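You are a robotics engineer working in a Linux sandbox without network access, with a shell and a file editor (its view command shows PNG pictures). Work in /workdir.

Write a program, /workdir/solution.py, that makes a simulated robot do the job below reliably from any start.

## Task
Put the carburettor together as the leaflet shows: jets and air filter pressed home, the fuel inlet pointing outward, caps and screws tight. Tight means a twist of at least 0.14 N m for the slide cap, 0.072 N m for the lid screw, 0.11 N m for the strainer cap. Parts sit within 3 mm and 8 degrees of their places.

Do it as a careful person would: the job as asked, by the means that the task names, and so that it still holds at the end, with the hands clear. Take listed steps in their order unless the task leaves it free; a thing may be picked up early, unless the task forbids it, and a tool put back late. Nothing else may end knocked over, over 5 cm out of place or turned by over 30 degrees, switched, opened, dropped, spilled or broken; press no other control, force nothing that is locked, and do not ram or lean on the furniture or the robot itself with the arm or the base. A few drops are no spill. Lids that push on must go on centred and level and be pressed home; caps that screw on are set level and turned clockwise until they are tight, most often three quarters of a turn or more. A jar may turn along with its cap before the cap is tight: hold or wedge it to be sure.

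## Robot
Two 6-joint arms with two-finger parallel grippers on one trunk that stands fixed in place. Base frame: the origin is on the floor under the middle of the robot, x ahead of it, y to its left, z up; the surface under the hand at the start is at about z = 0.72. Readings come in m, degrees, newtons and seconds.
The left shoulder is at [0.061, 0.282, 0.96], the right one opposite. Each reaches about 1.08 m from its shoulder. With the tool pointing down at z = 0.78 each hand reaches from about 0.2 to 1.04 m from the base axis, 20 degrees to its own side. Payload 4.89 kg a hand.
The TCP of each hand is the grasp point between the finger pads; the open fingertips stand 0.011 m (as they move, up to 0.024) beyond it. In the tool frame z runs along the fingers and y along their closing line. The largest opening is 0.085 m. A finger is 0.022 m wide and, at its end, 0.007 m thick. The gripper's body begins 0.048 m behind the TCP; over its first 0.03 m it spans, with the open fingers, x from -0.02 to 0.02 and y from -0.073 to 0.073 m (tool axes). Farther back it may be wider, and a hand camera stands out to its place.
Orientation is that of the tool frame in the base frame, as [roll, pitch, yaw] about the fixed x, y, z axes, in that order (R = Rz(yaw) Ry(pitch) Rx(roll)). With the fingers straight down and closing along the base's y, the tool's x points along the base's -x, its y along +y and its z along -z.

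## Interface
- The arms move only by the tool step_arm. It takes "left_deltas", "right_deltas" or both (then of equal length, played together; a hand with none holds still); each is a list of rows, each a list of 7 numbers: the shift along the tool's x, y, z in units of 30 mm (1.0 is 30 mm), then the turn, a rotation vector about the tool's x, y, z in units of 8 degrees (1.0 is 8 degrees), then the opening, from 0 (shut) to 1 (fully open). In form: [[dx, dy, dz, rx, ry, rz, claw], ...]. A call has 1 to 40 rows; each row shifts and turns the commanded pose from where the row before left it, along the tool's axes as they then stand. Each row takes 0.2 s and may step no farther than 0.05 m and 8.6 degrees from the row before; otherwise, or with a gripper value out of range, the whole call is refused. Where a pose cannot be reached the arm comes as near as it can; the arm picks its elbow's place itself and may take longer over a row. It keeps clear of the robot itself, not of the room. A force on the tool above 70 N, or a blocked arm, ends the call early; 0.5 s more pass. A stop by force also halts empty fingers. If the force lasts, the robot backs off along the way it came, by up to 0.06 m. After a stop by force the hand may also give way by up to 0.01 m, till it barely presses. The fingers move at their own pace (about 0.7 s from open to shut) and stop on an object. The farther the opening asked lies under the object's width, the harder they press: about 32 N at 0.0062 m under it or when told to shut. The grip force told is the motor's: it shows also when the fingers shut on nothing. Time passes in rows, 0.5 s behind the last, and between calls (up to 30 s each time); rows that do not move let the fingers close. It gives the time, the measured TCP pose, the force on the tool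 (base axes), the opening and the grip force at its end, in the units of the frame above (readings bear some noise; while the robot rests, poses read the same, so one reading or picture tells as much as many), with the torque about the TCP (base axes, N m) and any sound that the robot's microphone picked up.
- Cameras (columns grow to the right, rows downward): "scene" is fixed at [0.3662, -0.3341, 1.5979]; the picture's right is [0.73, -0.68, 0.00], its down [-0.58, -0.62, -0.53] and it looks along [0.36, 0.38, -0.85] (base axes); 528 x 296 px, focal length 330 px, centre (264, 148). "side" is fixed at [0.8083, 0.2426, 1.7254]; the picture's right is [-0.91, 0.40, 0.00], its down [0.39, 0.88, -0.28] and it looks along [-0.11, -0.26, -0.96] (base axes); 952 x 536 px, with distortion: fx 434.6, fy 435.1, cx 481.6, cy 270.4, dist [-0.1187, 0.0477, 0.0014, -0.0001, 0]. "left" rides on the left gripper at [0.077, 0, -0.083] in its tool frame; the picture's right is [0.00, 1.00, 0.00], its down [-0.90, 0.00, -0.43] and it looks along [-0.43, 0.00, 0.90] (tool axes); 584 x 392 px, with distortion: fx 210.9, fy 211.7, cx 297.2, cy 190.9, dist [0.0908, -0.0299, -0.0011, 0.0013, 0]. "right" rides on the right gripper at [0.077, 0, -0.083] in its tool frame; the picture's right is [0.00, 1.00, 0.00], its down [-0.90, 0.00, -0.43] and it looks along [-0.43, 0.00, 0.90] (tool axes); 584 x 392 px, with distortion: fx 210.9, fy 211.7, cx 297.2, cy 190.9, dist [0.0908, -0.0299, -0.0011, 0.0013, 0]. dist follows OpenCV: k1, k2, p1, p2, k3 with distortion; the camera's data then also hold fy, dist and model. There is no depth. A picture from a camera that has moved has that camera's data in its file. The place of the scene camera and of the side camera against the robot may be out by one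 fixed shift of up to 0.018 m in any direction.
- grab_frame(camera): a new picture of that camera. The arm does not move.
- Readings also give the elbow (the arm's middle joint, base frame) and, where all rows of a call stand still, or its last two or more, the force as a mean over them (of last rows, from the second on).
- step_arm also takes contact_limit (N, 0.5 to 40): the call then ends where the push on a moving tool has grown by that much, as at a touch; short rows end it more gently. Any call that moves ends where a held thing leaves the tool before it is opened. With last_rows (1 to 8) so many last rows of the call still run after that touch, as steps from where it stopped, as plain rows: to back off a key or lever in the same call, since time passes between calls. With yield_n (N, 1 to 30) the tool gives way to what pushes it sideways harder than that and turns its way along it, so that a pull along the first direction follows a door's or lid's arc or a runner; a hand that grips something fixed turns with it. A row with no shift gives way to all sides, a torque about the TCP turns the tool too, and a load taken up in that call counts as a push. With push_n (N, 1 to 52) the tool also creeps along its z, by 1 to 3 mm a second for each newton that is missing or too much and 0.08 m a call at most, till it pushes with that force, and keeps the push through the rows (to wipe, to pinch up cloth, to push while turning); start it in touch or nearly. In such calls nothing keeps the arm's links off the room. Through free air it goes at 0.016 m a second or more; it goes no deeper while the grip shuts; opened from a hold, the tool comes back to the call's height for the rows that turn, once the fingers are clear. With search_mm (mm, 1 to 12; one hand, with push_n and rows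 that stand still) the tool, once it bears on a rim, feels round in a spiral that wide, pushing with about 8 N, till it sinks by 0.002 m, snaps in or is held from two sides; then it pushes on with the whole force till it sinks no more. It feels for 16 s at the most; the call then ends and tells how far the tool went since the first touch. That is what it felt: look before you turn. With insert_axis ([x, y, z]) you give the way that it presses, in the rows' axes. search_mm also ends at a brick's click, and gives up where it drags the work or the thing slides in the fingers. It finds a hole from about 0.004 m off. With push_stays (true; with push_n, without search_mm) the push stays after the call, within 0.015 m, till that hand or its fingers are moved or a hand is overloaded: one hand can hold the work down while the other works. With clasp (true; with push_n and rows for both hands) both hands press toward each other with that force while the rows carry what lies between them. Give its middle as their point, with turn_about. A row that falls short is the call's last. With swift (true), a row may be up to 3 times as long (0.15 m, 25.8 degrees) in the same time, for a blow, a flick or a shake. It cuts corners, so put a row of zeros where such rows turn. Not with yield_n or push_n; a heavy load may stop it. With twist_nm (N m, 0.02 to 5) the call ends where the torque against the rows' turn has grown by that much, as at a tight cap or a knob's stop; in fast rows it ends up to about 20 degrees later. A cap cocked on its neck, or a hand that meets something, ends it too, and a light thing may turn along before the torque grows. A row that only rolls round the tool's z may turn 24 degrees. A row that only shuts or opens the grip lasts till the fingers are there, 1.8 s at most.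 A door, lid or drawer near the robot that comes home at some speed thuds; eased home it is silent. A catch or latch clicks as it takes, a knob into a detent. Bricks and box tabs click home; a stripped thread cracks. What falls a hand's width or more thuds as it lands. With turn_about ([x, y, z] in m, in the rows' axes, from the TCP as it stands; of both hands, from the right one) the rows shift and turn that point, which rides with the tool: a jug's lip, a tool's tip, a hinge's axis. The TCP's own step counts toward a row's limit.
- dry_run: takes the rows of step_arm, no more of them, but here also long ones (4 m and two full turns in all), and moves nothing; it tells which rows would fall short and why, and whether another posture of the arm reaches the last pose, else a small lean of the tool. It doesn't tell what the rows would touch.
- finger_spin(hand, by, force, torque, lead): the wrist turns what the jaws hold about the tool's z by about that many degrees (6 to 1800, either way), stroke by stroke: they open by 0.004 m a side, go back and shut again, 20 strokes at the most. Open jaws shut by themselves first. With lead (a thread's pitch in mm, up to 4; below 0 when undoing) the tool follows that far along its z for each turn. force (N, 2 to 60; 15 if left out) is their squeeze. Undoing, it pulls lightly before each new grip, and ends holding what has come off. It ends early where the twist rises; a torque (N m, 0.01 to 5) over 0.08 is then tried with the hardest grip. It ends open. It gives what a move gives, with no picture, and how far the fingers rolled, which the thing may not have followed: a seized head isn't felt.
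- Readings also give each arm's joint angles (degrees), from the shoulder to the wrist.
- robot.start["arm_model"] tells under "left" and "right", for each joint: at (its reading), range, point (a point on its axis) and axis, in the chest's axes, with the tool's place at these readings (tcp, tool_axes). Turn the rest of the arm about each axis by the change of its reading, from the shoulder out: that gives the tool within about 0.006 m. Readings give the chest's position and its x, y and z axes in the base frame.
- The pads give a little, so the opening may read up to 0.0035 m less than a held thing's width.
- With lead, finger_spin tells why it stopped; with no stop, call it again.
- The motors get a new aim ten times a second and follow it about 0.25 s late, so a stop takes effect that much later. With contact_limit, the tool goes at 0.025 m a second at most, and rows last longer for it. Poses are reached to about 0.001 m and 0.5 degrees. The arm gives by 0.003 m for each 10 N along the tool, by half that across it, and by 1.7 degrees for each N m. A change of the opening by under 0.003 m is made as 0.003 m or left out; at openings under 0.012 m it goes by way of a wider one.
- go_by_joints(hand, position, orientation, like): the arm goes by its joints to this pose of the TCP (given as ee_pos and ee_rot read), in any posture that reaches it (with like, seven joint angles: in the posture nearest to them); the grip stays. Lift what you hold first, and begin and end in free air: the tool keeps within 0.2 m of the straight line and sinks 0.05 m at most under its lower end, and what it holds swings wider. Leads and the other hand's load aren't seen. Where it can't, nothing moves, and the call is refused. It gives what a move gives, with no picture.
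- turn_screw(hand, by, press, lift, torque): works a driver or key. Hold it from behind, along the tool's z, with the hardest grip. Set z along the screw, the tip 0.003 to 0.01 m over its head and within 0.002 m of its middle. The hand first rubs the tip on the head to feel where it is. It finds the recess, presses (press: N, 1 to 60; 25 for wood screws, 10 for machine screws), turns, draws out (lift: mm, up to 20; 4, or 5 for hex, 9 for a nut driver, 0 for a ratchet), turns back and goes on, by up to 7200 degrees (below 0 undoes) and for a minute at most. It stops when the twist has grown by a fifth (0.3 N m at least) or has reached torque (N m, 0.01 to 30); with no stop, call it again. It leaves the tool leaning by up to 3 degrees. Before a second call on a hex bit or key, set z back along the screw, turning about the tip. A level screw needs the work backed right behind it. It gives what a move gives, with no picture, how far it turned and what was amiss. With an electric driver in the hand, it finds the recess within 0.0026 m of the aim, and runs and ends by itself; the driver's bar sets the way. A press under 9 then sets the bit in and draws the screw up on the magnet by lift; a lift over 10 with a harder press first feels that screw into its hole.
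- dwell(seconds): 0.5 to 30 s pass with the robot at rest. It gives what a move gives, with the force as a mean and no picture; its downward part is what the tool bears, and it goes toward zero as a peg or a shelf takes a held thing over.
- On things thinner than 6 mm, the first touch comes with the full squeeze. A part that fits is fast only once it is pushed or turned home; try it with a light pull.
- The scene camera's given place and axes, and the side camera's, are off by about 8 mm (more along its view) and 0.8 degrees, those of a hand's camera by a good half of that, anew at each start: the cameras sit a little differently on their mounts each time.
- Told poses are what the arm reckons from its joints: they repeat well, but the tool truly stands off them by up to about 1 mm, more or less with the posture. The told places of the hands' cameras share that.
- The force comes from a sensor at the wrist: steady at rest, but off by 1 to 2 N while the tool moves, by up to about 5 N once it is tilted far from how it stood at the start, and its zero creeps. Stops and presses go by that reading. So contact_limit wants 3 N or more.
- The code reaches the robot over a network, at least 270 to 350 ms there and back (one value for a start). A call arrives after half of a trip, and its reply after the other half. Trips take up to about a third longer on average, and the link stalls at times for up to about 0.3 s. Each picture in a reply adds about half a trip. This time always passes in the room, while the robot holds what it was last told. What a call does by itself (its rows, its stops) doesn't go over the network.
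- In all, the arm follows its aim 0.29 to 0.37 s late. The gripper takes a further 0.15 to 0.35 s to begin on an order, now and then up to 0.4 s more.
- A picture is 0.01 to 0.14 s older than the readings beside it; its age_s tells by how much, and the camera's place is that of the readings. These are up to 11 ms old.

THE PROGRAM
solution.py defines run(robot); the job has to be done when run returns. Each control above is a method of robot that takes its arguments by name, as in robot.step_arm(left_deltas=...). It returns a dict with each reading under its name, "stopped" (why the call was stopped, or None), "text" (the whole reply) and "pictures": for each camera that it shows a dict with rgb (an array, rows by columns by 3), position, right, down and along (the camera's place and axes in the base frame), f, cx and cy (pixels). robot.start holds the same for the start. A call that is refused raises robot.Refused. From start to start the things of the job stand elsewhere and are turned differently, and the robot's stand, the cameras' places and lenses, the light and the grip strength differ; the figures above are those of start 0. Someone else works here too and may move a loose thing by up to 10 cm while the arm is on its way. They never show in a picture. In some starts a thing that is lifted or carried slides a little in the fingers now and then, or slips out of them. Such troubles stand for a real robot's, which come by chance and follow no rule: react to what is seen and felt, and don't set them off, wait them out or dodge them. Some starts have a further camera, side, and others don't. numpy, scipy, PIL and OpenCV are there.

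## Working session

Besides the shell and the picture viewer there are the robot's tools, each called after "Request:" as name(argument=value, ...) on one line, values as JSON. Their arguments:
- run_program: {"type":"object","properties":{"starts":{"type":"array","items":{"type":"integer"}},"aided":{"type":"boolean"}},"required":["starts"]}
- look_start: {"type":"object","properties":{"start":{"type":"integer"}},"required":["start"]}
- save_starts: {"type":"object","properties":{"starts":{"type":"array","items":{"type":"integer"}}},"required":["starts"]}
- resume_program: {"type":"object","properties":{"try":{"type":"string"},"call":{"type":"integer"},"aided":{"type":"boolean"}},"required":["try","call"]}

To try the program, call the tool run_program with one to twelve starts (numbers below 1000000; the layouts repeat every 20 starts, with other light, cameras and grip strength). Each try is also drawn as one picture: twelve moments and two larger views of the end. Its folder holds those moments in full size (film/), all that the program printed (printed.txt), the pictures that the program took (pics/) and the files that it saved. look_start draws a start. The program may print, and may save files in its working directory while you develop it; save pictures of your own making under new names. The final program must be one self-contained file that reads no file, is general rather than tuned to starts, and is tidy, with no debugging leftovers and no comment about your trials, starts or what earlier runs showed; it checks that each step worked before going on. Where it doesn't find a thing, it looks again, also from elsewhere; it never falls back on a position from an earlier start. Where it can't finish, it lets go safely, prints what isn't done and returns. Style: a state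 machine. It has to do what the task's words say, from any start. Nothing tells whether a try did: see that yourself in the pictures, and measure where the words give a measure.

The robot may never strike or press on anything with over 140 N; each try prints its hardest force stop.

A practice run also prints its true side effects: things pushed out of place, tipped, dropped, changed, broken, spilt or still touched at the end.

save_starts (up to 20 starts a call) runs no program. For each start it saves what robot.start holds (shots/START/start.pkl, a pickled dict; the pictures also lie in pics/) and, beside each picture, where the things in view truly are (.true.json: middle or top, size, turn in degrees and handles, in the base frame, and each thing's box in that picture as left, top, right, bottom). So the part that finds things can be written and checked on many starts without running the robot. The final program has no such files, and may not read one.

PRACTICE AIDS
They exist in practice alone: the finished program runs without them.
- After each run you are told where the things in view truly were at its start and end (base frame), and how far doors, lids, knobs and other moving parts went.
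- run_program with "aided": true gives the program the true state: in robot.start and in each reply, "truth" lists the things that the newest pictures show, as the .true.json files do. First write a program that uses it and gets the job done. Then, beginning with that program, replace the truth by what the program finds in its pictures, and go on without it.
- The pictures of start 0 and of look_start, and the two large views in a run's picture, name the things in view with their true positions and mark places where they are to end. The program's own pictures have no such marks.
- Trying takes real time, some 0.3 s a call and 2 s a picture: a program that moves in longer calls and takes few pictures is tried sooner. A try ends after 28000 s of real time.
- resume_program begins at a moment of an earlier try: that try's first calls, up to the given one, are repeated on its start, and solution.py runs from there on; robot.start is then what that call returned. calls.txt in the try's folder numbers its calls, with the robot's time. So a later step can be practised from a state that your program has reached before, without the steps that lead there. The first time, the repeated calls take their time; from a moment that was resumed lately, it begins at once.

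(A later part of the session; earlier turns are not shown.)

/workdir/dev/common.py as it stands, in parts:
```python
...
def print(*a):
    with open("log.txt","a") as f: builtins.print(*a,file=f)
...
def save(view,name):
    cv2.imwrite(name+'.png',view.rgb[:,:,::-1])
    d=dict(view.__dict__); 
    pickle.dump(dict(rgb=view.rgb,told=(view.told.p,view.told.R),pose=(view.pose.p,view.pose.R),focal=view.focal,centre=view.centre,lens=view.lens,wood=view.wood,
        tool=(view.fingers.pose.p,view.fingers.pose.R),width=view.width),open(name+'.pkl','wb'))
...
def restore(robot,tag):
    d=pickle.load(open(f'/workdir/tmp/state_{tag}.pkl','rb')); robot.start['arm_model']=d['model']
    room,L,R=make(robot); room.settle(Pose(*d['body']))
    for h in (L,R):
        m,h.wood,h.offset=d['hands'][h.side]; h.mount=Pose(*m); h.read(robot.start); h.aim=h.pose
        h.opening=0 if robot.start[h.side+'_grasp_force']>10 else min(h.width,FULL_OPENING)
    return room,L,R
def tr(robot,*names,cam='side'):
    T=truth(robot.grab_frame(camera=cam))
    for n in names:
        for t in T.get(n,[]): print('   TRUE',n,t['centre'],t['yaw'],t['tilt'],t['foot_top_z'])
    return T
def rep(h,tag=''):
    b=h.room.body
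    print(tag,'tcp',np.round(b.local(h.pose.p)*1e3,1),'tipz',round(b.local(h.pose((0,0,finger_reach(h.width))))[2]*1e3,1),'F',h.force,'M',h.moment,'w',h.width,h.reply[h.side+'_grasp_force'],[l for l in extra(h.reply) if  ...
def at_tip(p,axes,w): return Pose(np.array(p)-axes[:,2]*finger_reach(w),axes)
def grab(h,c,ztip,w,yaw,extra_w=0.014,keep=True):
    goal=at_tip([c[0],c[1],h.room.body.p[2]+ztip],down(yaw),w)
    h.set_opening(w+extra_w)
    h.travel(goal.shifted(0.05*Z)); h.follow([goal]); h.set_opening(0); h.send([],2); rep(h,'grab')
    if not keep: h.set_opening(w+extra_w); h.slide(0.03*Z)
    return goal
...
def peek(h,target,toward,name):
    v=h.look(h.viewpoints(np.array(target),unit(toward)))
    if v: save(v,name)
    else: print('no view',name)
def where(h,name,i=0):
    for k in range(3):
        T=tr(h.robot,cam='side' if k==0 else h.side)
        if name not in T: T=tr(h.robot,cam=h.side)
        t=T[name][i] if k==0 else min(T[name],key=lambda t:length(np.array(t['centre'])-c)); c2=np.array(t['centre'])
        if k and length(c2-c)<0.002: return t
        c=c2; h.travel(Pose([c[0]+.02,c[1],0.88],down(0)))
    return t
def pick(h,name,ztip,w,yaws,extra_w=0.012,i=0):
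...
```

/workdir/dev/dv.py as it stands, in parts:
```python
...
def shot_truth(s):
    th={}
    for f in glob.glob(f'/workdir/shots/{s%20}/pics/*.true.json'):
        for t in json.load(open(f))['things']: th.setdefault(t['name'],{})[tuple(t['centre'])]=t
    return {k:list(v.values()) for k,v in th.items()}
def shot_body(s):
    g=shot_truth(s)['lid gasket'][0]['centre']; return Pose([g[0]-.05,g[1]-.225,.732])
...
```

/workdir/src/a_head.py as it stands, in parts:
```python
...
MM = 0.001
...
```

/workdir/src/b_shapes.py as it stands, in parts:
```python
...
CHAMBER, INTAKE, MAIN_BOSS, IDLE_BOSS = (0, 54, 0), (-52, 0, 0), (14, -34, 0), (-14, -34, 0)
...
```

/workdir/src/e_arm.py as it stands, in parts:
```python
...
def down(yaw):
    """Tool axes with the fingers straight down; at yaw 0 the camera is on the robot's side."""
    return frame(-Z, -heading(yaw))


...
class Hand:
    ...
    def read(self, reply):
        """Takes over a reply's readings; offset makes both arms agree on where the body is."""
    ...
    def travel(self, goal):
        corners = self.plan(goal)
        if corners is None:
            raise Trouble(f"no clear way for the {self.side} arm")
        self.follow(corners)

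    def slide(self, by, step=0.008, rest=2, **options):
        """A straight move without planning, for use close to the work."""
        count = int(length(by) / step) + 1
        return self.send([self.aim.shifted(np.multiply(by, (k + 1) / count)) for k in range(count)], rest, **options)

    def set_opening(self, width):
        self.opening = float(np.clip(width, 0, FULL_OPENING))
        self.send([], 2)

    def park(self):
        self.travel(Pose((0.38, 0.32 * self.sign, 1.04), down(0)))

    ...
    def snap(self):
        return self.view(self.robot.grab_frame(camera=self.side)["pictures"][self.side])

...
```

```bash
cd /workdir && cat src/e_arm.py dev/common.py dev/mk.sh dev/dv.py dev/e6.py tmp/kinds.py tmp/t.py
```

```text
# ------------------------------------------------------------------------------------ arms and room

UPPER_ARM, FOREARM, WRIST_OFFSET, WRIST_LINK, HAND_LENGTH = 0.425, 0.392, 0.134, 0.0998, 0.2422
CAMERA = np.array([0.077, 0.0, -0.083])
FULL_OPENING = 0.085
STIFFNESS = 2500.0


def down(yaw):
    """Tool axes with the fingers straight down; at yaw 0 the camera is on the robot's side."""
    return frame(-Z, -heading(yaw))


class Room:
    """All that the arms must keep clear of, placed from the carburettor body."""

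    def __init__(self):
        self.body = None
        self.leaflet = None
        self.screwdriver = None
        self.parts = {}

    def settle(self, body):
        self.body = body
        self.leaflet = self.leaflet or body * Pose((0.135, 0.047, -BOARD_THICKNESS), turn(Y, LEAFLET_LEAN))
        self.screwdriver = Solid(SCREWDRIVER, body * Pose((-0.11, -0.337, 0.015), swing(Z, Y)))

    def solids(self, skip=()):
        fixed = [Solid(shape, self.body) for shape in [BODY] + FITTINGS] + [self.screwdriver]
        loose = [part.solid for part in self.parts.values() if part.solid and not part.holder and part not in skip]
        return fixed + loose

    def cloud(self, skip=()):
        return np.vstack([solid.pose(solid.shape.skin) for solid in self.solids(skip)])

    def floor_gap(self, points):
        local = self.body.local(points)
        return np.minimum(BOARD.distance(local), BENCH.distance(local))

    def furniture_gap(self, points):
        local = self.body.local(points)
        return np.min([WALL.distance(local), CLUTTER.distance(local), LEAFLET.distance(self.leaflet.local(points))], 0)

    def floor_under(self, point):
        """The height of the board or the bench under a point."""
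        on_board = BOARD.distance(self.body.local(point) * [1, 1, 0] - MM * Z) < 0
        return self.body.p[2] - (0 if on_board else BOARD_THICKNESS)


class Hand:
    """One arm: its readings, its kinematics, collision-free travel and its camera."""

    def __init__(self, robot, side, room):
        self.robot, self.side, self.room = robot, side, room
        self.sign = 1 if side == "left" else -1
        self.shoulder = np.add(robot.start["chest position"], robot.start["arm_model"][side]["point"][0])
        self.other = None
        self.mount, self.wood, self.offset = Pose(), np.array([150.0, 115.0, 75.0]), np.zeros(3)
        self.load = None
        self.read(robot.start)
        self.aim, self.opening = self.pose, FULL_OPENING

    def read(self, reply):
        """Takes over a reply's readings; offset makes both arms agree on where the body is."""
        side = self.side
        axes = Rotation.from_euler("xyz", reply[side + "_ee_rot"], degrees=True).as_matrix()
        self.pose = Pose(reply[side + "_ee_pos"] + self.offset, axes)
        self.force, self.moment = np.array(reply[side + "_wrist_force"]), np.array(reply[side + "_moment"])
        self.width, self.reply = reply[side + "_gripper_width"], reply
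        return reply

    # Kinematics

    def wrist_axes(self, p, pointing):
        """The arm's heading, its sideways axis and the middle wrist axis for a tool place and direction."""
        x, y, _ = p - HAND_LENGTH * pointing - self.shoulder
        ahead = heading(np.degrees(np.arctan2(y, x) + self.sign * np.arcsin(WRIST_OFFSET / max(np.hypot(x, y), 0.14))))
        sideways = np.cross(Z, ahead)
        return ahead, sideways, unit(np.cross(pointing, sideways))

    def roll(self, pose):
        """The last joint's angle, counted anticlockwise as seen from the wrist."""
        zero = -self.wrist_axes(pose.p, pose.axis)[2]
        return np.degrees(np.arctan2(dot(np.cross(zero, pose.R[:, 0]), -pose.axis), dot(zero, pose.R[:, 0])))

    def rolled(self, p, pointing, roll):
        return Pose(p, turn(-pointing, roll) @ frame(pointing, -self.wrist_axes(p, pointing)[2]))

    def links(self, pose):
        """Balls (x, y, z, radius) that fill the arm at this tool pose; None where it cannot be reached."""
        ahead, sideways, middle = self.wrist_axes(pose.p, pose.axis)
        wrist = pose.p - HAND_LENGTH * pose.axis
        bend = wrist - WRIST_LINK * middle
        out, up = dot(bend - self.shoulder, ahead), bend[2] - self.shoulder[2]
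        cosine = (out ** 2 + up ** 2 - UPPER_ARM ** 2 - FOREARM ** 2) / (2 * UPPER_ARM * FOREARM)
        if not -0.85 < cosine < 0.97 or abs(self.roll(pose)) > 168 or abs(dot(sideways, pose.axis)) > 0.93:
            return None
        elbow_angle = np.arccos(cosine)
        lean = np.arctan2(out, up) - np.arctan2(FOREARM * np.sin(elbow_angle), UPPER_ARM + FOREARM * cosine)
        pitch = np.degrees(lean + elbow_angle - np.arctan2(dot(middle, ahead), middle[2])) + 90
        if not 10 < pitch < 230:
            return None
        outward = self.sign * sideways
        elbow = self.shoulder + UPPER_ARM * (np.sin(lean) * ahead + np.cos(lean) * Z)
        knuckle = bend + WRIST_OFFSET * outward
        bones = [(self.shoulder - 0.138 * outward, elbow - 0.138 * outward, 0.065, 6), (elbow, knuckle, 0.05, 8),
                 (knuckle + 0.008 * outward, bend, 0.052, 4), (bend - 0.015 * middle, wrist, 0.052, 3),
                 (wrist - 0.015 * pose.axis, wrist + 0.09 * pose.axis, 0.05, 4)]
        return np.vstack([np.c_[np.linspace(a, b, n), np.full(n, radius)] for a, b, radius, n in bones])

    def checker(self, skip=(), width=None, floor=True):
        """A function that tells how much room a tool pose has to spare, up to 2 cm; below zero is none."""
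        room, shape = self.room, gripper(self.width if width is None else width)
        cloud = room.cloud(skip)
        rival = self.other.links(self.other.pose)
        rival_hand = self.other.pose(gripper(self.other.width).skin[::3])
        if self.other.load:
            rival_hand = np.vstack([rival_hand, self.other.pose(self.other.load.pose(self.other.load.shape.skin))])

        def spare(pose, carrying=True):
            balls = self.links(pose)
            if balls is None:
                return -1.0
            centres, radii, skin = balls[:, :3], balls[:, 3], pose(shape.skin)
            gaps = [0.02, np.min(np.minimum(room.furniture_gap(centres), room.floor_gap(centres)) - radii) - 8 * MM,
                    room.furniture_gap(skin).min() - 4 * MM,
                    room.floor_gap(skin if floor else skin[shape.skin[:, 2] < -0.01]).min(),
                    np.min(length(skin[::4, None] - centres[6:14]) - radii[6:14]) - 0.02,
                    shape.distance(pose.local(rival_hand)).min() - 0.015,
                    np.min(length(rival_hand[::3, None] - centres) - radii) - 0.02]
            if rival is not None:
                gaps += [np.min(length(centres[:, None] - rival[:, :3]) - radii[:, None] - rival[:, 3]) - 0.025,
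                         np.min(shape.distance(pose.local(rival[:, :3])) - rival[:, 3]) - 0.02]
            if min(gaps) < -0.02:
                return min(gaps)
            near = pose.local(cloud)
            near = near[np.all((near > [-0.06, -0.095, -0.22]) & (near < [0.125, 0.095, 0.11]), 1)]
            if len(near):
                body = near[near[:, 2] < 0.045]
                gaps += [shape.distance(body).min()] if len(body) else []
            low = balls[balls[:, 2] - radii < room.body.p[2] + 0.15]
            if len(low):
                gaps.append(np.min(length(cloud[::15, None] - low[:, :3]) - low[:, 3]) - 8 * MM)
            if self.load and carrying:
                carried = (pose * self.load.pose)(self.load.shape.skin[::3])
                gaps += [room.floor_gap(carried).min(), room.furniture_gap(carried).min()]
                near = near[length(near - self.load.middle) < self.load.shape.reach + 0.02]
                gaps += [self.load.shape.distance(self.load.pose.local(near)).min()] if len(near) else []
            return min(gaps)

        return spare

    # Motion

    def leg(self, start, goal, step=0.035, degrees=7.0):
        """Poses along a straight line on which the wrist rolls the way that its joint allows."""
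        rolls, tip = (self.roll(start), self.roll(goal)), angle(start.axis, goal.axis)
        count = int(max(1, length(goal.p - start.p) / step + 1, (tip + abs(rolls[1] - rolls[0])) / degrees + 1))
        while True:
            poses = [start] + [self.rolled(start.p + t * (goal.p - start.p),
                                           turn(np.cross(start.axis, goal.axis), t * tip) @ start.axis,
                                           rolls[0] + t * (rolls[1] - rolls[0]))
                                for t in np.arange(1, count + 1) / count]
            if max(length(a.step_to(b)[3:]) for a, b in zip(poses, poses[1:])) < np.radians(degrees + 1):
                return poses[1:]
            count += 1 + count // 4

    def routes(self, start, goal):
        """Ways from one pose to another as lists of corners, the shorter ones first."""
        yield [goal]
        for height in (0.13, 0.18, 0.25, 0.33):
            level = self.room.body.p[2] + height
            for back in (0.0, 0.06, 0.15):
                over = [pose.shifted(max(level - pose.p[2], 0) * (Z - back / height * X)) for pose in (start, goal)]
                yield over + [goal]
                middle = (over[0].p + over[1].p) / 2 - back * X
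                yield [over[0], self.rolled(middle, -Z, (self.roll(start) + self.roll(goal)) / 2), over[1], goal]

    def plan(self, goal):
        spare = self.checker()
        at_start, at_goal = spare(self.aim), spare(goal)
        if at_goal < 0:
            return None
        for corners in self.routes(self.aim, goal):
            def is_clear(pose):
                allowed = min(0.012, at_start + 0.15 * length(pose.p - self.aim.p) - 1.5 * MM,
                              at_goal + 0.15 * length(pose.p - goal.p) - 1.5 * MM)
                return spare(pose) >= allowed

            if all(map(is_clear, corners)) and all(
                    is_clear(pose) for a, b in zip([self.aim] + corners, corners) for pose in self.leg(a, b, 0.015, 8)):
                return corners
        return None

    def send(self, poses, rest=2, **options):
        """Plays the poses as rows, then rests; returns why the robot stopped short, if it did."""
        rows = []
        for pose in poses:
            step = self.aim.inverse() * pose
            rows.append([*(step.p / 0.03), *(Rotation.from_matrix(step.R).as_rotvec(degrees=True) / 8)])
            self.aim = pose
        rows = [[float(v) for v in (*row, self.opening / FULL_OPENING)] for row in rows + [[0] * 6] * rest]
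        for first in range(0, len(rows), 40):
            reply = self.read(self.robot.step_arm(**{self.side + "_deltas": rows[first:first + 40]}, **options))
            if reply["stopped"]:
                self.aim = self.pose
                return reply["stopped"]
        return None

    def follow(self, corners):
        """Moves through free air and makes up for what the arm is off at the end."""
        poses, start = [], self.aim
        for corner in corners:
            if length(start.step_to(corner)) > 1e-4:
                leg = self.leg(start, corner)
                poses += leg[:-1] + self.leg(([start] + leg)[-2], corner, 0.012) + [corner]
            start = corner
        stopped = self.send(poses)
        for _ in range(3):
            error = self.pose.step_to(corners[-1])
            if stopped or length(error[:3]) > 0.03:
                self.aim = self.pose
                raise Trouble(f"the {self.side} arm did not get through: {stopped or 'it fell short'}")
            if length(error[:3]) < 0.6 * MM and length(error[3:]) < np.radians(0.4):
                break
            self.aim = self.pose
            stopped = self.send(self.leg(self.aim, corners[-1]))

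    def travel(self, goal):
        corners = self.plan(goal)
        if corners is None:
            raise Trouble(f"no clear way for the {self.side} arm")
        self.follow(corners)

    def slide(self, by, step=0.008, rest=2, **options):
        """A straight move without planning, for use close to the work."""
        count = int(length(by) / step) + 1
        return self.send([self.aim.shifted(np.multiply(by, (k + 1) / count)) for k in range(count)], rest, **options)

    def set_opening(self, width):
        self.opening = float(np.clip(width, 0, FULL_OPENING))
        self.send([], 2)

    def park(self):
        self.travel(Pose((0.38, 0.32 * self.sign, 1.04), down(0)))

    # Looking

    def view(self, picture):
        return View(dict(picture, position=picture["position"] + self.offset), self.mount, self.wood, self.pose, self.width)

    def snap(self):
        return self.view(self.robot.grab_frame(camera=self.side)["pictures"][self.side])

    def viewpoints(self, target, toward, ranges=(0.13, 0.155, 0.19, 0.24)):
        """Tool poses from which the camera sees the target from about that direction, the best first."""
        options = []
        for distance, bearing, off_axis in itertools.product(ranges, range(0, 360, 30), (0, 12, 24)):
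            axes = frame(-toward, heading(bearing + 1)) @ turn(Y, off_axis)
            pose = Pose(target + distance * toward - axes @ CAMERA, axes)
            cost = (distance / 0.02 + max(angle(pose.axis, -Z) - 20, 0) / 12 + abs(off_axis - 12) / 24
                    + abs(self.roll(pose) - self.roll(self.aim)) / 70)
            options.append((cost, pose))
        return [pose for _, pose in sorted(options, key=lambda option: option[0])]

    def look(self, poses, margin=0.012):
        """Takes a picture from the first of the poses that can be reached safely."""
        spare = self.checker()
        for pose in itertools.islice((pose for pose in poses if spare(pose) >= margin), 4):
            corners = self.plan(pose)
            if corners:
                self.follow(corners)
                return self.snap()
        return None


import pickle,os,time,builtins
def print(*a):
    with open("log.txt","a") as f: builtins.print(*a,file=f)
np.set_printoptions(precision=4,suppress=True,linewidth=170)
def extra(o):
    return [l for l in o['text'].split('\n') if not l.startswith(('left_','right_','chest','clock','left joints','right joints'))]
def truth(o):
    T={}
    for t in o['truth']: T.setdefault(t['name'],[]).append(t)
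    return T
def save(view,name):
    cv2.imwrite(name+'.png',view.rgb[:,:,::-1])
    d=dict(view.__dict__); 
    pickle.dump(dict(rgb=view.rgb,told=(view.told.p,view.told.R),pose=(view.pose.p,view.pose.R),focal=view.focal,centre=view.centre,lens=view.lens,wood=view.wood,
        tool=(view.fingers.pose.p,view.fingers.pose.R),width=view.width),open(name+'.pkl','wb'))
CALIBRATION_VIEWS=[(0,11,.14),(0,-35,.16),(45,-35,.16),(90,-35,.16),(90,11,.14),(45,11,.14),(-45,11,.14),(-90,11,.14),(-90,-15,.15),(-45,-30,.16)]
def make(robot):
    room=Room(); L,R=Hand(robot,'left',room),Hand(robot,'right',room); L.other,R.other=R,L
    return room,L,R
def setup(robot,tag):
    room,L,R=make(robot)
    found=[find_plate(h.view(robot.start['pictures'][h.side]),0.732) for h in (L,R)]
    room.settle(max(found,key=lambda f:f[0])[1]); print('plate',[f[0] for f in found],room.body.p)
    L.park(); R.park()
    for h in (R,L):
        views=[]
        for yaw,tilt,dist in CALIBRATION_VIEWS:
            axes=turn(Z,-h.sign*yaw)@turn(Y,tilt)@down(0)
            t=time.time()
            v=h.look([Pose(room.body((0,0,0.075))-axes@(np.array([-.2,0,.98])*dist+CAMERA),axes)])
            if v is None: print('no view',h.side,yaw,tilt)
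            if v: views.append(v)
        h.wood=wood_colour(views,room.body)
        for v in views: v.balance(h.wood)
        t=time.time()
        h.mount,body,q=calibrate(views,room.body,h.mount)
        print(h.side,'mount',Pose().step_to(h.mount)*1e3,'body',body.p,np.degrees(Pose().step_to(body)[3:]),q,h.wood,time.time()-t)
        if h is R: room.settle(body)
        else: h.offset=room.body.p-body.p; h.read(h.reply); h.aim=h.aim.shifted(h.offset)
        for k,v in enumerate(views): save(v,f'{h.side}{k}')
        h.park()
    pickle.dump(dict(body=(room.body.p,room.body.R),model=robot.start['arm_model'],hands={h.side:((h.mount.p,h.mount.R),h.wood,h.offset) for h in (L,R)}),open(f'/workdir/tmp/state_{tag}.pkl','wb'))
    return room,L,R
def restore(robot,tag):
    d=pickle.load(open(f'/workdir/tmp/state_{tag}.pkl','rb')); robot.start['arm_model']=d['model']
    room,L,R=make(robot); room.settle(Pose(*d['body']))
    for h in (L,R):
        m,h.wood,h.offset=d['hands'][h.side]; h.mount=Pose(*m); h.read(robot.start); h.aim=h.pose
        h.opening=0 if robot.start[h.side+'_grasp_force']>10 else min(h.width,FULL_OPENING)
    return room,L,R
def tr(robot,*names,cam='side'):
    T=truth(robot.grab_frame(camera=cam))
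    for n in names:
        for t in T.get(n,[]): print('   TRUE',n,t['centre'],t['yaw'],t['tilt'],t['foot_top_z'])
    return T
def rep(h,tag=''):
    b=h.room.body
    print(tag,'tcp',np.round(b.local(h.pose.p)*1e3,1),'tipz',round(b.local(h.pose((0,0,finger_reach(h.width))))[2]*1e3,1),'F',h.force,'M',h.moment,'w',h.width,h.reply[h.side+'_grasp_force'],[l for l in extra(h.reply) if l.strip()])
def at_tip(p,axes,w): return Pose(np.array(p)-axes[:,2]*finger_reach(w),axes)
def grab(h,c,ztip,w,yaw,extra_w=0.014,keep=True):
    goal=at_tip([c[0],c[1],h.room.body.p[2]+ztip],down(yaw),w)
    h.set_opening(w+extra_w)
    h.travel(goal.shifted(0.05*Z)); h.follow([goal]); h.set_opening(0); h.send([],2); rep(h,'grab')
    if not keep: h.set_opening(w+extra_w); h.slide(0.03*Z)
    return goal
def grab2(h,c,ztip,w,yaws,extra_w=0.014):
    grab(h,c,ztip,w,yaws[0],extra_w,False); return grab(h,c,ztip,w,yaws[1],extra_w)
def peek(h,target,toward,name):
    v=h.look(h.viewpoints(np.array(target),unit(toward)))
    if v: save(v,name)
    else: print('no view',name)
def where(h,name,i=0):
    for k in range(3):
        T=tr(h.robot,cam='side' if k==0 else h.side)
        if name not in T: T=tr(h.robot,cam=h.side)
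        t=T[name][i] if k==0 else min(T[name],key=lambda t:length(np.array(t['centre'])-c)); c2=np.array(t['centre'])
        if k and length(c2-c)<0.002: return t
        c=c2; h.travel(Pose([c[0]+.02,c[1],0.88],down(0)))
    return t
def pick(h,name,ztip,w,yaws,extra_w=0.012,i=0):
    c=np.array(tr(h.robot)[name][i]['centre'])
    for k in range(3):
        g=grab(h,c,ztip,w,yaws[0],extra_w,True)
        ok=h.width>w-0.004
        if ok and len(yaws)==1: return g
        h.set_opening(w+extra_w); h.slide(0.03*Z)
        if ok: return grab(h,c,ztip,w,yaws[1],extra_w)
        c=np.array(min(tr(h.robot,cam=h.side)[name],key=lambda t:length(t['centre']-c))['centre'])
def twist(h,deg,step=10,rest=3,sink=0,**kw):
    n=int(np.ceil(abs(deg)/step)); a=h.aim
    return h.send([a*Pose((0,0,sink*(k+1)/n),turn(Z,deg*(k+1)/n)) for k in range(n)],rest,**kw)
def short(h,tag=''):
    b=h.room.body
    print(tag,np.round(b.local(h.pose.p)*1e3,1),'roll',round(h.roll(h.pose)),'F',h.force,'Mz',h.moment[2],'w',h.width,[l[:150] for l in extra(h.reply) if l.strip()])
#!/bin/bash
cd /workdir; cat src/[a-y]_*.py dev/common.py "$@" > solution.py; python3 -m py_compile solution.py && rm -rf __pycache__
import sys,pickle,glob,json,time
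import numpy as np
np.set_printoptions(precision=4,suppress=True,linewidth=170)
for _f in sorted(glob.glob('/workdir/src/[a-y]_*.py')): exec(compile(open(_f).read(),_f,'exec'))
def shot_truth(s):
    th={}
    for f in glob.glob(f'/workdir/shots/{s%20}/pics/*.true.json'):
        for t in json.load(open(f))['things']: th.setdefault(t['name'],{})[tuple(t['centre'])]=t
    return {k:list(v.values()) for k,v in th.items()}
def shot_body(s):
    g=shot_truth(s)['lid gasket'][0]['centre']; return Pose([g[0]-.05,g[1]-.225,.732])
def show(im,name='tmp/a.png'): cv2.imwrite('/workdir/'+name,im)
def tile(ims,cols):
    h=max(i.shape[0] for i in ims); w=max(i.shape[1] for i in ims)
    ims=[np.pad(i,((0,h-i.shape[0]),(0,w-i.shape[1]),(0,0))) for i in ims]
    while len(ims)%cols: ims.append(ims[0]*0)
    return np.vstack([np.hstack(ims[i:i+cols]) for i in range(0,len(ims),cols)])
def load_view(f):
    d=pickle.load(open(f,'rb')); told=Pose(*d['told'])
    pic=dict(rgb=d['rgb'],position=told.p,right=told.R[:,0],down=told.R[:,1],along=told.R[:,2],f=d['focal'][0],fy=d['focal'][1],cx=d['centre'][0],cy=d['centre'][1],dist=d['lens'])
    v=View(pic,told.inverse()*Pose(*d['pose']),d['wood'],Pose(*d['tool']),d['width']); v.name=f.split('/')[-1][:-4]; return v
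def load_run(s,run='014'):
    d=pickle.load(open(f'/workdir/runs/{run}_start{s}/state.pkl','rb'))
    return Pose(*d['body']),[load_view(f) for f in sorted(glob.glob(f'/workdir/runs/{run}_start{s}/survey_*.pkl'))]
def crop(v,mid,half=0.025,size=200,solid=None,gamma=0.8):
    mid=np.array(mid); d=unit(mid-v.pose.p); ex=unit(np.cross(v.pose.R[:,1],d)); ey=np.cross(d,ex); res=2*half/size
    t=(np.arange(size)-size/2)*res; px=v.project(mid+t[None,:,None]*ex+t[:,None,None]*ey).astype(np.float32)
    im=cv2.remap(v.rgb,px,None,cv2.INTER_CUBIC)[:,:,::-1]; im=(255*(im/255.)**gamma).astype(np.uint8).copy()
    for so in ([] if solid is None else solid if isinstance(solid,list) else [solid]):
        o=so.shape.outline(so.pose.local(v.pose.p)); r=so.pose(o.points)-v.pose.p; Q=v.pose.p+r*(dot(mid-v.pose.p,d)/dot(r,d))[:,None]-mid
        for x,y,k in zip(Q@ex/res+size/2,Q@ey/res+size/2,o.outer): cv2.circle(im,(int(round(x)),int(round(y))),1 if size>250 else 0,(255,0,255) if k==0 else (0,255,0),-1)
    return im
def near_views(views,p,n=4):
    p=np.array(p); return sorted([v for v in views if v.sees(p[None])[0]],key=lambda v:length(v.pose.p-p))[:n]
def run(robot):
    room,L,R=setup(robot,'x'); B=room.body
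    T=truth(robot.start)
    for h in (R,L):
        for k,y in enumerate(np.arange(0.0,0.47,0.065)):
            x=0.07 if k%2 else -0.09
            opts=[]
            for back in (0,0.03,0.06,0.1):
              for yaw,tilt in ((90,8),(90,0),(60,0),(90,-10),(45,-15)):
                axes=turn(Z,-h.sign*yaw)@turn(Y,tilt)@down(0)
                opts.append(Pose(B((x,h.sign*(y+0.03-back),0.2))-axes@CAMERA,axes))
            v=h.look(opts)
            print(h.side,k,v and B.local(v.pose.p).round(3))
            if v: save(v,f'survey_{h.side}{k}')
        h.park()
    T=tr(robot)
    pickle.dump(dict(body=(B.p,B.R),truth=T),open('state.pkl','wb'))
from types import SimpleNamespace as K
KINDS={'air filter':K(shape=FILTER,colour=GREY,spot_height=.04,tilts=(0,)),'chamber lid':K(shape=LID,colour=GREY,spot_height=.008,tilts=(0,)),
'lid gasket':K(shape=GASKET,colour=RED,spot_height=.008,tilts=(0,)),'slide cap':K(shape=SLIDE_CAP,colour=GREY,spot_height=.012,tilts=(0,)),
'float':K(shape=FLOAT,colour=CREAM,spot_height=.02,tilts=(0,90)),'strainer cap':K(shape=STRAINER_CAP,colour=BRASS,spot_height=.012,tilts=(0,90,180)),
'throttle slide':K(shape=SLIDE,colour=BRASS,spot_height=.016,tilts=(0,90,180)),'main jet':K(shape=MAIN_JET,colour=BRASS,spot_height=.005,tilts=(84,)),
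'slide spring':K(shape=SPRING,colour=GREY,spot_height=.012,tilts=(0,90)),'fuel strainer':K(shape=STRAINER,colour=CREAM,spot_height=.012,tilts=(0,90)),
'idle jet':K(shape=IDLE_JET,colour=BRASS,spot_height=.004,tilts=(90,)),'lid screw':K(shape=SCREW,colour=GREY,spot_height=.004,tilts=(80,))}
exec(open('dev/dv.py').read()); exec(open('tmp/kinds.py').read())
ims=[]
for s in map(int,sys.argv[1:]):
    B,V=load_run(s); T=shot_truth(s); room=Room(); room.settle(B); off=B.p-shot_body(s).p
    W=[v.without(room.solids()) for v in V]; t=time.time(); line=[]
    for n,k in list(KINDS.items())+[('lid screw',KINDS['lid screw'])]:
        sp=likely_spots(k,W,room,8)
        M=[match_at(k,p,W,room) for p in sp]; sc=np.array([m[0] for m in M]); so=M[sc.argmax()][1]
        tt=min(T[n],key=lambda t:length(t['centre']-so.middle)); err=length(so.middle-off-tt['centre'])*1e3
        other=max([m[0] for m in M if m[1] and min(length(m[1].middle-u['centre']) for u in T[n])>0.02],default=0)
        da=abs(angle(so.pose.axis,Z)-tt['tilt'])
        if n in('slide spring','fuel strainer'): da=min(da,abs(180-angle(so.pose.axis,Z)-tt['tilt']))
        line.append(f"{n[-9:]} {sc.max():.2f}/{other:.2f}#{sc.argmax()}"+(f' BAD {err:.0f}mm {da:.0f}deg' if err>2.5 or da>8 else ''))
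        W=[v.without([so]) for v in W]
        ims+=[crop(v,so.middle,k.shape.reach*1.3,140,so) for v in near_views(V,so.middle,1)]
    print(s,round(time.time()-t),' | '.join(line),flush=True)
show(tile(ims,13),f'tmp/a{sys.argv[1]}.png')
```

View /workdir/start0/pics/000_side.png

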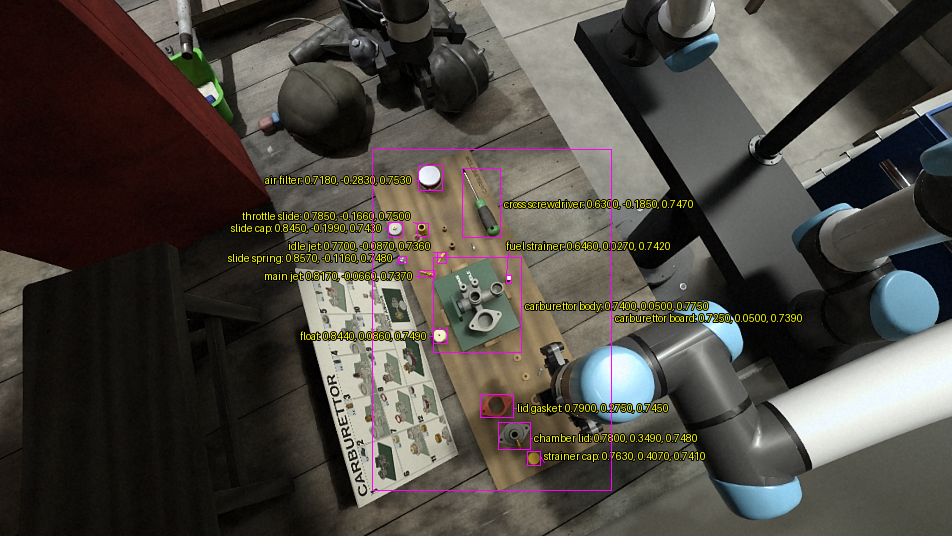

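```bash
cd /workdir && cat dev/e3.py dev/e4.py dev/e5.py && cat > tmp/lay.py <<'E'
exec(open('dev/dv.py').read())
names=['throttle slide','slide spring','slide cap','main jet','idle jet','float','chamber lid','lid screw','fuel strainer','strainer cap','air filter']
for s in range(20):
    T=shot_truth(s); B=shot_body(s)
    print(s,B.p[:2],' '.join(f"{n.replace('throttle ','').replace('chamber ','').replace('fuel ','').replace('slide spring','spring').replace('strainer cap','scap').replace('slide cap','cap').replace(' jet','').replace('lid screw','scr').replace('air ','')}:"+'/'.join(f"{(t['centre'][0]-B.p[0])*1e3:.0f},{(t['centre'][1]-B.p[1])*1e3:.0f}"+(f"t{t['tilt']:.0f}" if t['tilt']>2 and not(78<t['tilt']<92 and ('jet' in n or 'screw' in n)) else '')+('T' if t['foot_top_z'][0]<0.728 else '') for t in T.get(n,[])) for n in names))
E
python3 tmp/lay.py
```

```text
def run(robot):
    room,L,R=restore(robot,'7'); B=room.body
    pick(R,'throttle slide',0.026,0.019,(90,0))
    R.slide(0.08*Z,0.02)
    R.travel(at_tip(B((0,0,0.0855+0.026+0.003)),down(0),0.019)); rep(R,'hover')
    save(R.snap(),'slide_own'); peek(L,B((0,0,.09)),(0,1,0.8),'slide_other')
    R.slide(-0.028*Z,0.004,contact_limit=4); rep(R,'in')
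    R.set_opening(0.03); R.slide(0.05*Z,0.02); T=tr(robot,'throttle slide'); save(L.snap(),'slide_done')
    pick(R,'slide spring',0.022,0.011,(90,0))
    R.slide(0.08*Z,0.02)
    R.travel(at_tip(B((0,0,0.0855+0.022+0.003)),down(0),0.011)); rep(R,'hover')
    save(R.snap(),'spring_own'); save(L.snap(),'spring_other')
    R.slide(-0.024*Z,0.004,contact_limit=4); rep(R,'in')
    R.set_opening(0.025); R.slide(0.05*Z,0.02); T=tr(robot,'slide spring'); save(L.snap(),'spring_done')
    pick(R,'slide cap',0.003,0.034,(90,0))
    R.slide(0.09*Z,0.02)
    R.travel(at_tip(B((0,0,0.0855+0.003+0.010)),down(0),0.034)); rep(R,'hover')
    save(R.snap(),'cap_own'); save(L.snap(),'cap_other')
    R.slide(-0.02*Z,0.004,contact_limit=4); rep(R,'in')
    tr(robot,'slide cap','slide spring','throttle slide'); save(L.snap(),'cap_set')
def run(robot):
    room,L,R=restore(robot,'7'); B=room.body
    L.park()
    for stroke in range(4):
        R.set_opening(0.044); R.aim=Pose([*B.p[:2],R.pose.p[2]],R.pose.R); twist(R,R.roll(R.aim)-150,20); R.set_opening(0); short(R,'gripped')
        for k in range(10):
            st=twist(R,30,push_n=4,twist_nm=0.2); short(R,f'{stroke} {k}'); R.aim=R.pose
            if st or abs(R.moment[2])>0.2: break
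        tr(robot,'slide cap')
        if st or abs(R.moment[2])>0.2: break
    R.set_opening(0.044); R.slide(0.05*Z); tr(robot,'slide cap')
def run(robot):
    room,L,R=restore(robot,'7'); B=room.body
    twist(R,-6,3); short(R,'back')
    for k in range(24):
        twist(R,3,3,rest=4); short(R,f'{k}')
        if k%4==3: tr(robot,'slide cap',cam='right')
        if 'crack' in R.reply['text']: break
0 [0.74 0.05] slide:45,-216 spring:117,-166 cap:105,-249 main:77,-116 idle:30,-137 float:104,36 lid:40,299 scr:-51,-134/-68,199 strainer:-94,-23 scap:23,357 filter:-22,-333
1 [0.69 0.15] slide:101,-64 spring:25,-185 cap:-108,-94 main:31,-214 idle:104,-170 float:110,-11 lid:34,321 scr:13,406T/-97,57 strainer:-53,269 scap:-35,380 filter:-21,-301
2 [0.74 0.05] slide:37,-129 spring:94,21 cap:-43,-209 main:109,-196 idle:121,-83 float:3,164 lid:99,333 scr:-101,120/-19,280 strainer:-49,214 scap:18,432t180T filter:13,-333
3 [0.69 0.15] slide:82,-187 spring:99,-25 cap:53,-364 main:103,-145 idle:143,-71T float:105,165 lid:48,379 scr:-26,318/126,306t128T strainer:97,296 scap:-108,220 filter:-21,-339
4 [0.69 0.05] slide:102,87 spring:-6,-163 cap:135,-254t26T main:112,-111 idle:51,-133 float:89,154 lid:137,318t22T scr:-65,184/-106,180 strainer:51,307 scap:-43,385 filter:33,-331
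5 [0.64 0.15] slide:33,-161 spring:100,-119 cap:98,-253 main:92,-57 idle:95,15 float:-24,219 lid:40,299 scr:-70,115/25,370 strainer:119,296 scap:-92,221 filter:5,-342
6 [0.64 0.05] slide:104,-78 spring:98,-145 cap:-50,-323 main:20,-183 idle:106,-116 float:41,161 lid:-83,152 scr:-99,260/-89,66 strainer:-105,-22 scap:50,324 filter:30,-364
7 [0.64 0.1 ] slide:111,-134 spring:99,-52 cap:86,-285 main:-21,-186 idle:112,-204 float:29,138 lid:-28,366 scr:61,351/57,373 strainer:81,305 scap:-80,150 filter:0,-313
8 [0.69 0.1 ] slide:44,-121 spring:106,-107 cap:91,-286 main:30,-173 idle:10,-140 float:14,138 lid:30,400t22T scr:-105,-4/-66,252 strainer:-105,173 scap:106,355 filter:14,-275
9 [0.69 0.05] slide:92,-218 spring:93,23 cap:14,-259 main:-3,-114 idle:91,-5 float:93,-136 lid:104,311 scr:67,386/-1,267 strainer:-56,348 scap:-1,356 filter:17,-345
10 [0.64 0.15] slide:119,27 spring:136,-25t67T cap:34,-275 main:32,-192 idle:104,-78 float:-7,134 lid:53,370 scr:-74,202/-37,341 strainer:-24,414t90T scap:-69,240 filter:5,-349
11 [0.69 0.05] slide:-28,-156 spring:82,-119 cap:97,-283 main:130,105T idle:112,-191 float:29,161 lid:38,345 scr:-71,-167/-13,287 strainer:-109,116 scap:101,295 filter:-10,-317
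12 [0.74 0.05] slide:111,-165 spring:21,-167 cap:-55,-211 main:21,-216 idle:105,-113 float:2,155 lid:30,318 scr:133,284T/-54,309 strainer:-94,-7 scap:-45,370 filter:-13,-303
13 [0.69 0.05] slide:107,-102 spring:-26,-129 cap:105,-290 main:115,-152 idle:93,-200 float:30,169 lid:-14,380 scr:18,295/145,299T strainer:-84,109 scap:89,336 filter:-9,-345
14 [0.74 0.1 ] slide:100,-107 spring:26,-191 cap:133,-261t29T main:39,-148 idle:-15,-157 float:102,150 lid:72,363 scr:55,303/80,278 strainer:15,305 scap:-71,181 filter:-28,-348
15 [0.64 0.05] slide:37,-139 spring:-25,-113 cap:118,-258 main:6,-178 idle:112,-188 float:49,124 lid:60,371 scr:-110,107/133,337T strainer:-67,137 scap:60,285 filter:10,-350
16 [0.74 0.05] slide:24,-120 spring:118,-66 cap:53,-367 main:98,76 idle:25,-206 float:9,128 lid:77,345 scr:-84,116/-69,261 strainer:-3,382 scap:-56,321 filter:-41,-364
17 [0.74 0.05] slide:103,-192 spring:109,-131 cap:48,-328 main:-19,-115 idle:-22,117 float:32,140 lid:88,302 scr:-94,197/77,367 strainer:44,405t90T scap:-29,432t180T filter:-47,-302
18 [0.69 0.1 ] slide:103,84 spring:87,-209 cap:138,-316T main:-26,-164 idle:107,-105 float:-13,164 lid:35,322 scr:75,387/-46,362 strainer:-57,297 scap:-108,110 filter:31,-362
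19 [0.74 0.05] slide:77,-141 spring:136,-206t90T cap:100,-294 main:38,-132 idle:-28,-152 float:113,-64 lid:140,313t14T scr:-105,179/-105,104 strainer:-95,-63 scap:-55,324 filter:-9,-245
```

```bash
cd /workdir
cat > dev/e7.py <<'E'
def run(robot):
    room,L,R=restore(robot,'7'); B=room.body
    R.park()
    C=B(np.array(CHAMBER)*MM)
    pick(L,'float',0.016,0.030,(90,0))
    L.slide(0.09*Z,0.02)
    L.travel(at_tip(C+(0.0768+0.016+0.004)*Z,down(90),0.030)); rep(L,'hover')
    save(L.snap(),'float_own'); peek(R,C+0.08*Z,(-1,-0.3,0.8),'float_other')
    L.slide(-0.019*Z,0.004,contact_limit=4); rep(L,'in')
    L.set_opening(0.04); L.slide(0.05*Z,0.02); tr(robot,'float'); save(R.snap(),'float_done')
    R.park()
    c=np.array(tr(robot,'lid gasket')['lid gasket'][0]['centre'])
    g=grab(L,B((0.05,0.225,0)),0.0105,0.073,-90,0.010)
    L.slide(0.09*Z,0.02); tr(robot,'lid gasket')
    L.travel(at_tip(C+(0.0768-0.0015+0.004)*Z,down(-90),0.073)); rep(L,'hover')
    save(L.snap(),'gasket_own'); peek(R,C+0.08*Z,(-1,-0.5,0.8),'gasket_other'); tr(robot,'lid gasket',cam='right')
    L.slide(-0.0055*Z,0.002,contact_limit=4); rep(L,'in'); save(R.snap(),'gasket_in')
    L.set_opening(0.083); L.slide(0.05*Z,0.02); tr(robot,'lid gasket',cam='right'); save(R.snap(),'gasket_done')
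    R.park()
    t=where(L,'chamber lid'); print(t); save(L.snap(),'lid_pre')
E
dev/mk.sh dev/e7.py
```

```text
(no output)
```

Request:
resume_program(try="012_start7", call=238, aided=true)

```text
start 7: the program ran to its end; ended at 644 s after 73 calls; force stops 0; side effects: none; picture: runs/015_start7/film.png
truly, at the start (base frame, m): throttle slide middle [0.751, -0.034, 0.75], turned 150.0 degrees; slide spring middle [0.739, 0.048, 0.748], turned -102.0 degrees; float middle [0.669, 0.238, 0.749], turned -136.0 degrees; lid gasket middle [0.69, 0.325, 0.745], turned -90.0 degrees; chamber lid middle [0.612, 0.466, 0.748], turned 121.0 degrees; fuel strainer middle [0.721, 0.405, 0.742], turned 147.0 degrees; slide cap middle [0.726, -0.185, 0.743], turned 61.0 degrees; main jet middle [0.619, -0.086, 0.737], turned -62.0 degrees; idle jet middle [0.752, -0.104, 0.736], turned 23.0 degrees; air filter middle [0.64, -0.213, 0.753], turned -15.0 degrees; lid screw middle [0.701, 0.451, 0.735], turned 104.0 degrees; lid screw middle [0.697, 0.473, 0.735], turned 51.0 degrees; strainer cap middle [0.56, 0.25, 0.741], turned -24.0 degrees; carburettor body middle [0.64, 0.1, 0.775], turned -90.0 degrees; carburettor board middle [0.625, 0.1, 0.739], turned -90.0 degrees; leaflet middle [0.881, 0.147, 0.853], turned -90.0 degrees
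truly, at the end (base frame, m): float middle [0.641, 0.155, 0.789], turned -47.0 degrees; lid gasket middle [0.623, 0.153, 0.809], turned -14.0 degrees; chamber lid middle [0.612, 0.466, 0.748], turned 121.0 degrees; fuel strainer middle [0.721, 0.405, 0.742], turned 147.0 degrees; slide cap middle [0.64, 0.1, 0.821], turned 64.0 degrees; main jet middle [0.619, -0.086, 0.737], turned -62.0 degrees; idle jet middle [0.752, -0.104, 0.736], turned 23.0 degrees; air filter middle [0.64, -0.213, 0.753], turned -15.0 degrees; lid screw middle [0.701, 0.452, 0.735], turned 104.0 degrees; lid screw middle [0.697, 0.473, 0.735], turned 51.0 degrees; strainer cap middle [0.56, 0.25, 0.741], turned -24.0 degrees; carburettor body middle [0.64, 0.1, 0.775], turned -90.0 degrees; cross screwdriver middle [0.53, -0.135, 0.747], turned -90.0 degrees; carburettor board middle [0.625, 0.1, 0.739], turned -90.0 degrees; old engine middle [0.636, -0.656, 0.852], turned -90.0 degrees; leaflet middle [0.881, 0.147, 0.853], turned -90.0 degrees
```

```bash
cd /workdir/runs/015_start7 && cat log.txt && python3 ../../dev/sheet.py 2>&1 | tail -3; cat ../../dev/sheet.py
```

```text
grab tcp [ 29.4 137.9  39.7] tipz 16.0 F [ 0.1 -0.3  0.3] M [0.03 0.03 0.01] w 0.0299 28.6 []
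grab tcp [ 30.  137.9  40. ] tipz 16.3 F [-0.4 -0.3  0.6] M [ 0.01 -0.05  0.  ] w 0.0299 28.8 []
hover tcp [ -0.2  54.  120.6] tipz 96.9 F [-0.4 -0.3 -0.4] M [ 0.03 -0.04 -0.01] w 0.0299 29.1 []
in tcp [  0.7  54.1 101.7] tipz 78.0 F [-0.4 -0.5  0. ] M [ 0.06 -0.05  0.01] w 0.0299 29.1 []
   TRUE float [0.64, 0.154, 0.789] -47.0 0 [0.772, 0.806]
   TRUE lid gasket [0.69, 0.325, 0.745] -90.0 0 [0.744, 0.745]
grab tcp [ 51.6 225.2  30.8] tipz 8.9 F [2.  0.7 6.5] M [ 0.   -0.72  0.06] w 0.0455 29.2 []
   TRUE lid gasket [0.688, 0.322, 0.83] -90.0 90 [0.791, 0.869]
hover tcp [ 0.8 55.  96.6] tipz 72.3 F [-2.4 -0.8 40.9] M [-0.09 -0.08 -0.01] w 0.0016 22.5 []
   TRUE lid gasket [0.64, 0.153, 0.829] -85.0 89 [0.798, 0.859]
in tcp [ 1.3 54.8 97.1] tipz 72.8 F [-2.9 -0.2  5.8] M [0.   0.03 0.  ] w 0.0016 23.7 ["stopped in row 3 (left hand): the force on the tool changed by as much as was asked; the commanded pose now lies on the row's line, as far along as the tool got"]
   TRUE lid gasket [0.623, 0.153, 0.809] -14.0 8 [0.804, 0.815]
{'name': 'chamber lid', 'centre': [0.612, 0.466, 0.748], 'size': [0.056, 0.073, 0.032], 'yaw': 121.0, 'tilt': 0, 'foot_top_z': [0.732, 0.764]}
    out,cols,sc,crop=sys.argv[1],int(sys.argv[2]),float(sys.argv[3]),sys.argv[4]
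                     ~~~~~~~~^^^
IndexError: list index out of range
import sys,cv2,numpy as np
# sheet.py out cols scale crop(x0,y0,x1,y1|-) files...
out,cols,sc,crop=sys.argv[1],int(sys.argv[2]),float(sys.argv[3]),sys.argv[4]
ims=[]
for f in sys.argv[5:]:
    im=cv2.imread(f)
    if crop!='-':
        a=[int(x) for x in crop.split(',')]; im=im[a[1]:a[3],a[0]:a[2]]
    im=cv2.resize(im,None,fx=sc,fy=sc,interpolation=cv2.INTER_CUBIC if sc>1 else cv2.INTER_AREA)
    cv2.putText(im,f.split('/')[-1][:-4],(3,14),0,0.5,(0,255,255),1); ims.append(im)
h=max(i.shape[0] for i in ims); w=max(i.shape[1] for i in ims)
ims=[np.pad(i,((0,h-i.shape[0]),(0,w-i.shape[1]),(0,0))) for i in ims]
while len(ims)%cols: ims.append(ims[0]*0)
cv2.imwrite(out,np.vstack([np.hstack(ims[i:i+cols]) for i in range(0,len(ims),cols)]))
```

```bash
cd /workdir/runs/015_start7 && ls film pics | head -60; sed -n 1,400p calls.txt | tail -45 | cut -c1-150; python3 ../../dev/sheet.py ../../tmp/a.png 3 1 - gasket_own.png gasket_other.png gasket_done.png float_own.png float_other.png float_done.png
```

```text
film:
00_477s.png
01_502s.png
02_502s.png
03_531s.png
04_531s.png
05_561s.png
06_561s.png
07_593s.png
08_593s.png
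09_630s.png
10_630s.png
11_644s.png

pics:
285_side.json
285_side.png
290_side.json
290_side.png
312_left.json
312_left.png
314_right.json
314_right.png
318_side.json
318_side.png
319_right.json
319_right.png
323_side.json
323_side.png
336_side.json
336_side.png
341_left.json
341_left.png
345_right.json
345_right.png
346_right.json
346_right.png
348_right.json
348_right.png
351_right.json
351_right.png
352_right.json
352_right.png
358_side.json
358_side.png
362_left.json
362_left.png
363_left.json
363_left.png
267 550.0 s step_arm
268 552.0 s step_arm
269 552.4 s grab_frame
270 552.9 s grab_frame
271 561.2 s step_arm
272 562.8 s step_arm
273 563.1 s grab_frame
274 565.2 s step_arm
275 572.7 s step_arm
276 574.4 s step_arm
277 575.9 s step_arm
278 578.3 s step_arm
279 579.9 s step_arm
280 581.4 s step_arm
281 583.0 s step_arm
282 589.2 s step_arm
283 590.6 s step_arm
284 593.0 s step_arm
285 593.3 s grab_frame
286 598.1 s step_arm
287 599.7 s step_arm
288 601.3 s step_arm
289 603.1 s step_arm
290 603.4 s grab_frame
291 611.0 s step_arm
292 612.7 s step_arm
293 614.2 s step_arm
294 614.6 s grab_frame
295 615.1 s grab_frame
296 616.7 s step_arm
297 617.1 s grab_frame
298 620.1 s step_arm
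299 622.0 s step_arm
300 622.4 s grab_frame
301 622.8 s grab_frame
302 630.2 s step_arm
303 631.8 s step_arm
304 633.4 s step_arm
305 634.9 s step_arm
306 635.2 s grab_frame
307 639.8 s step_arm
308 641.5 s step_arm
309 643.0 s step_arm
310 643.3 s grab_frame
311 643.8 s grab_frame
```

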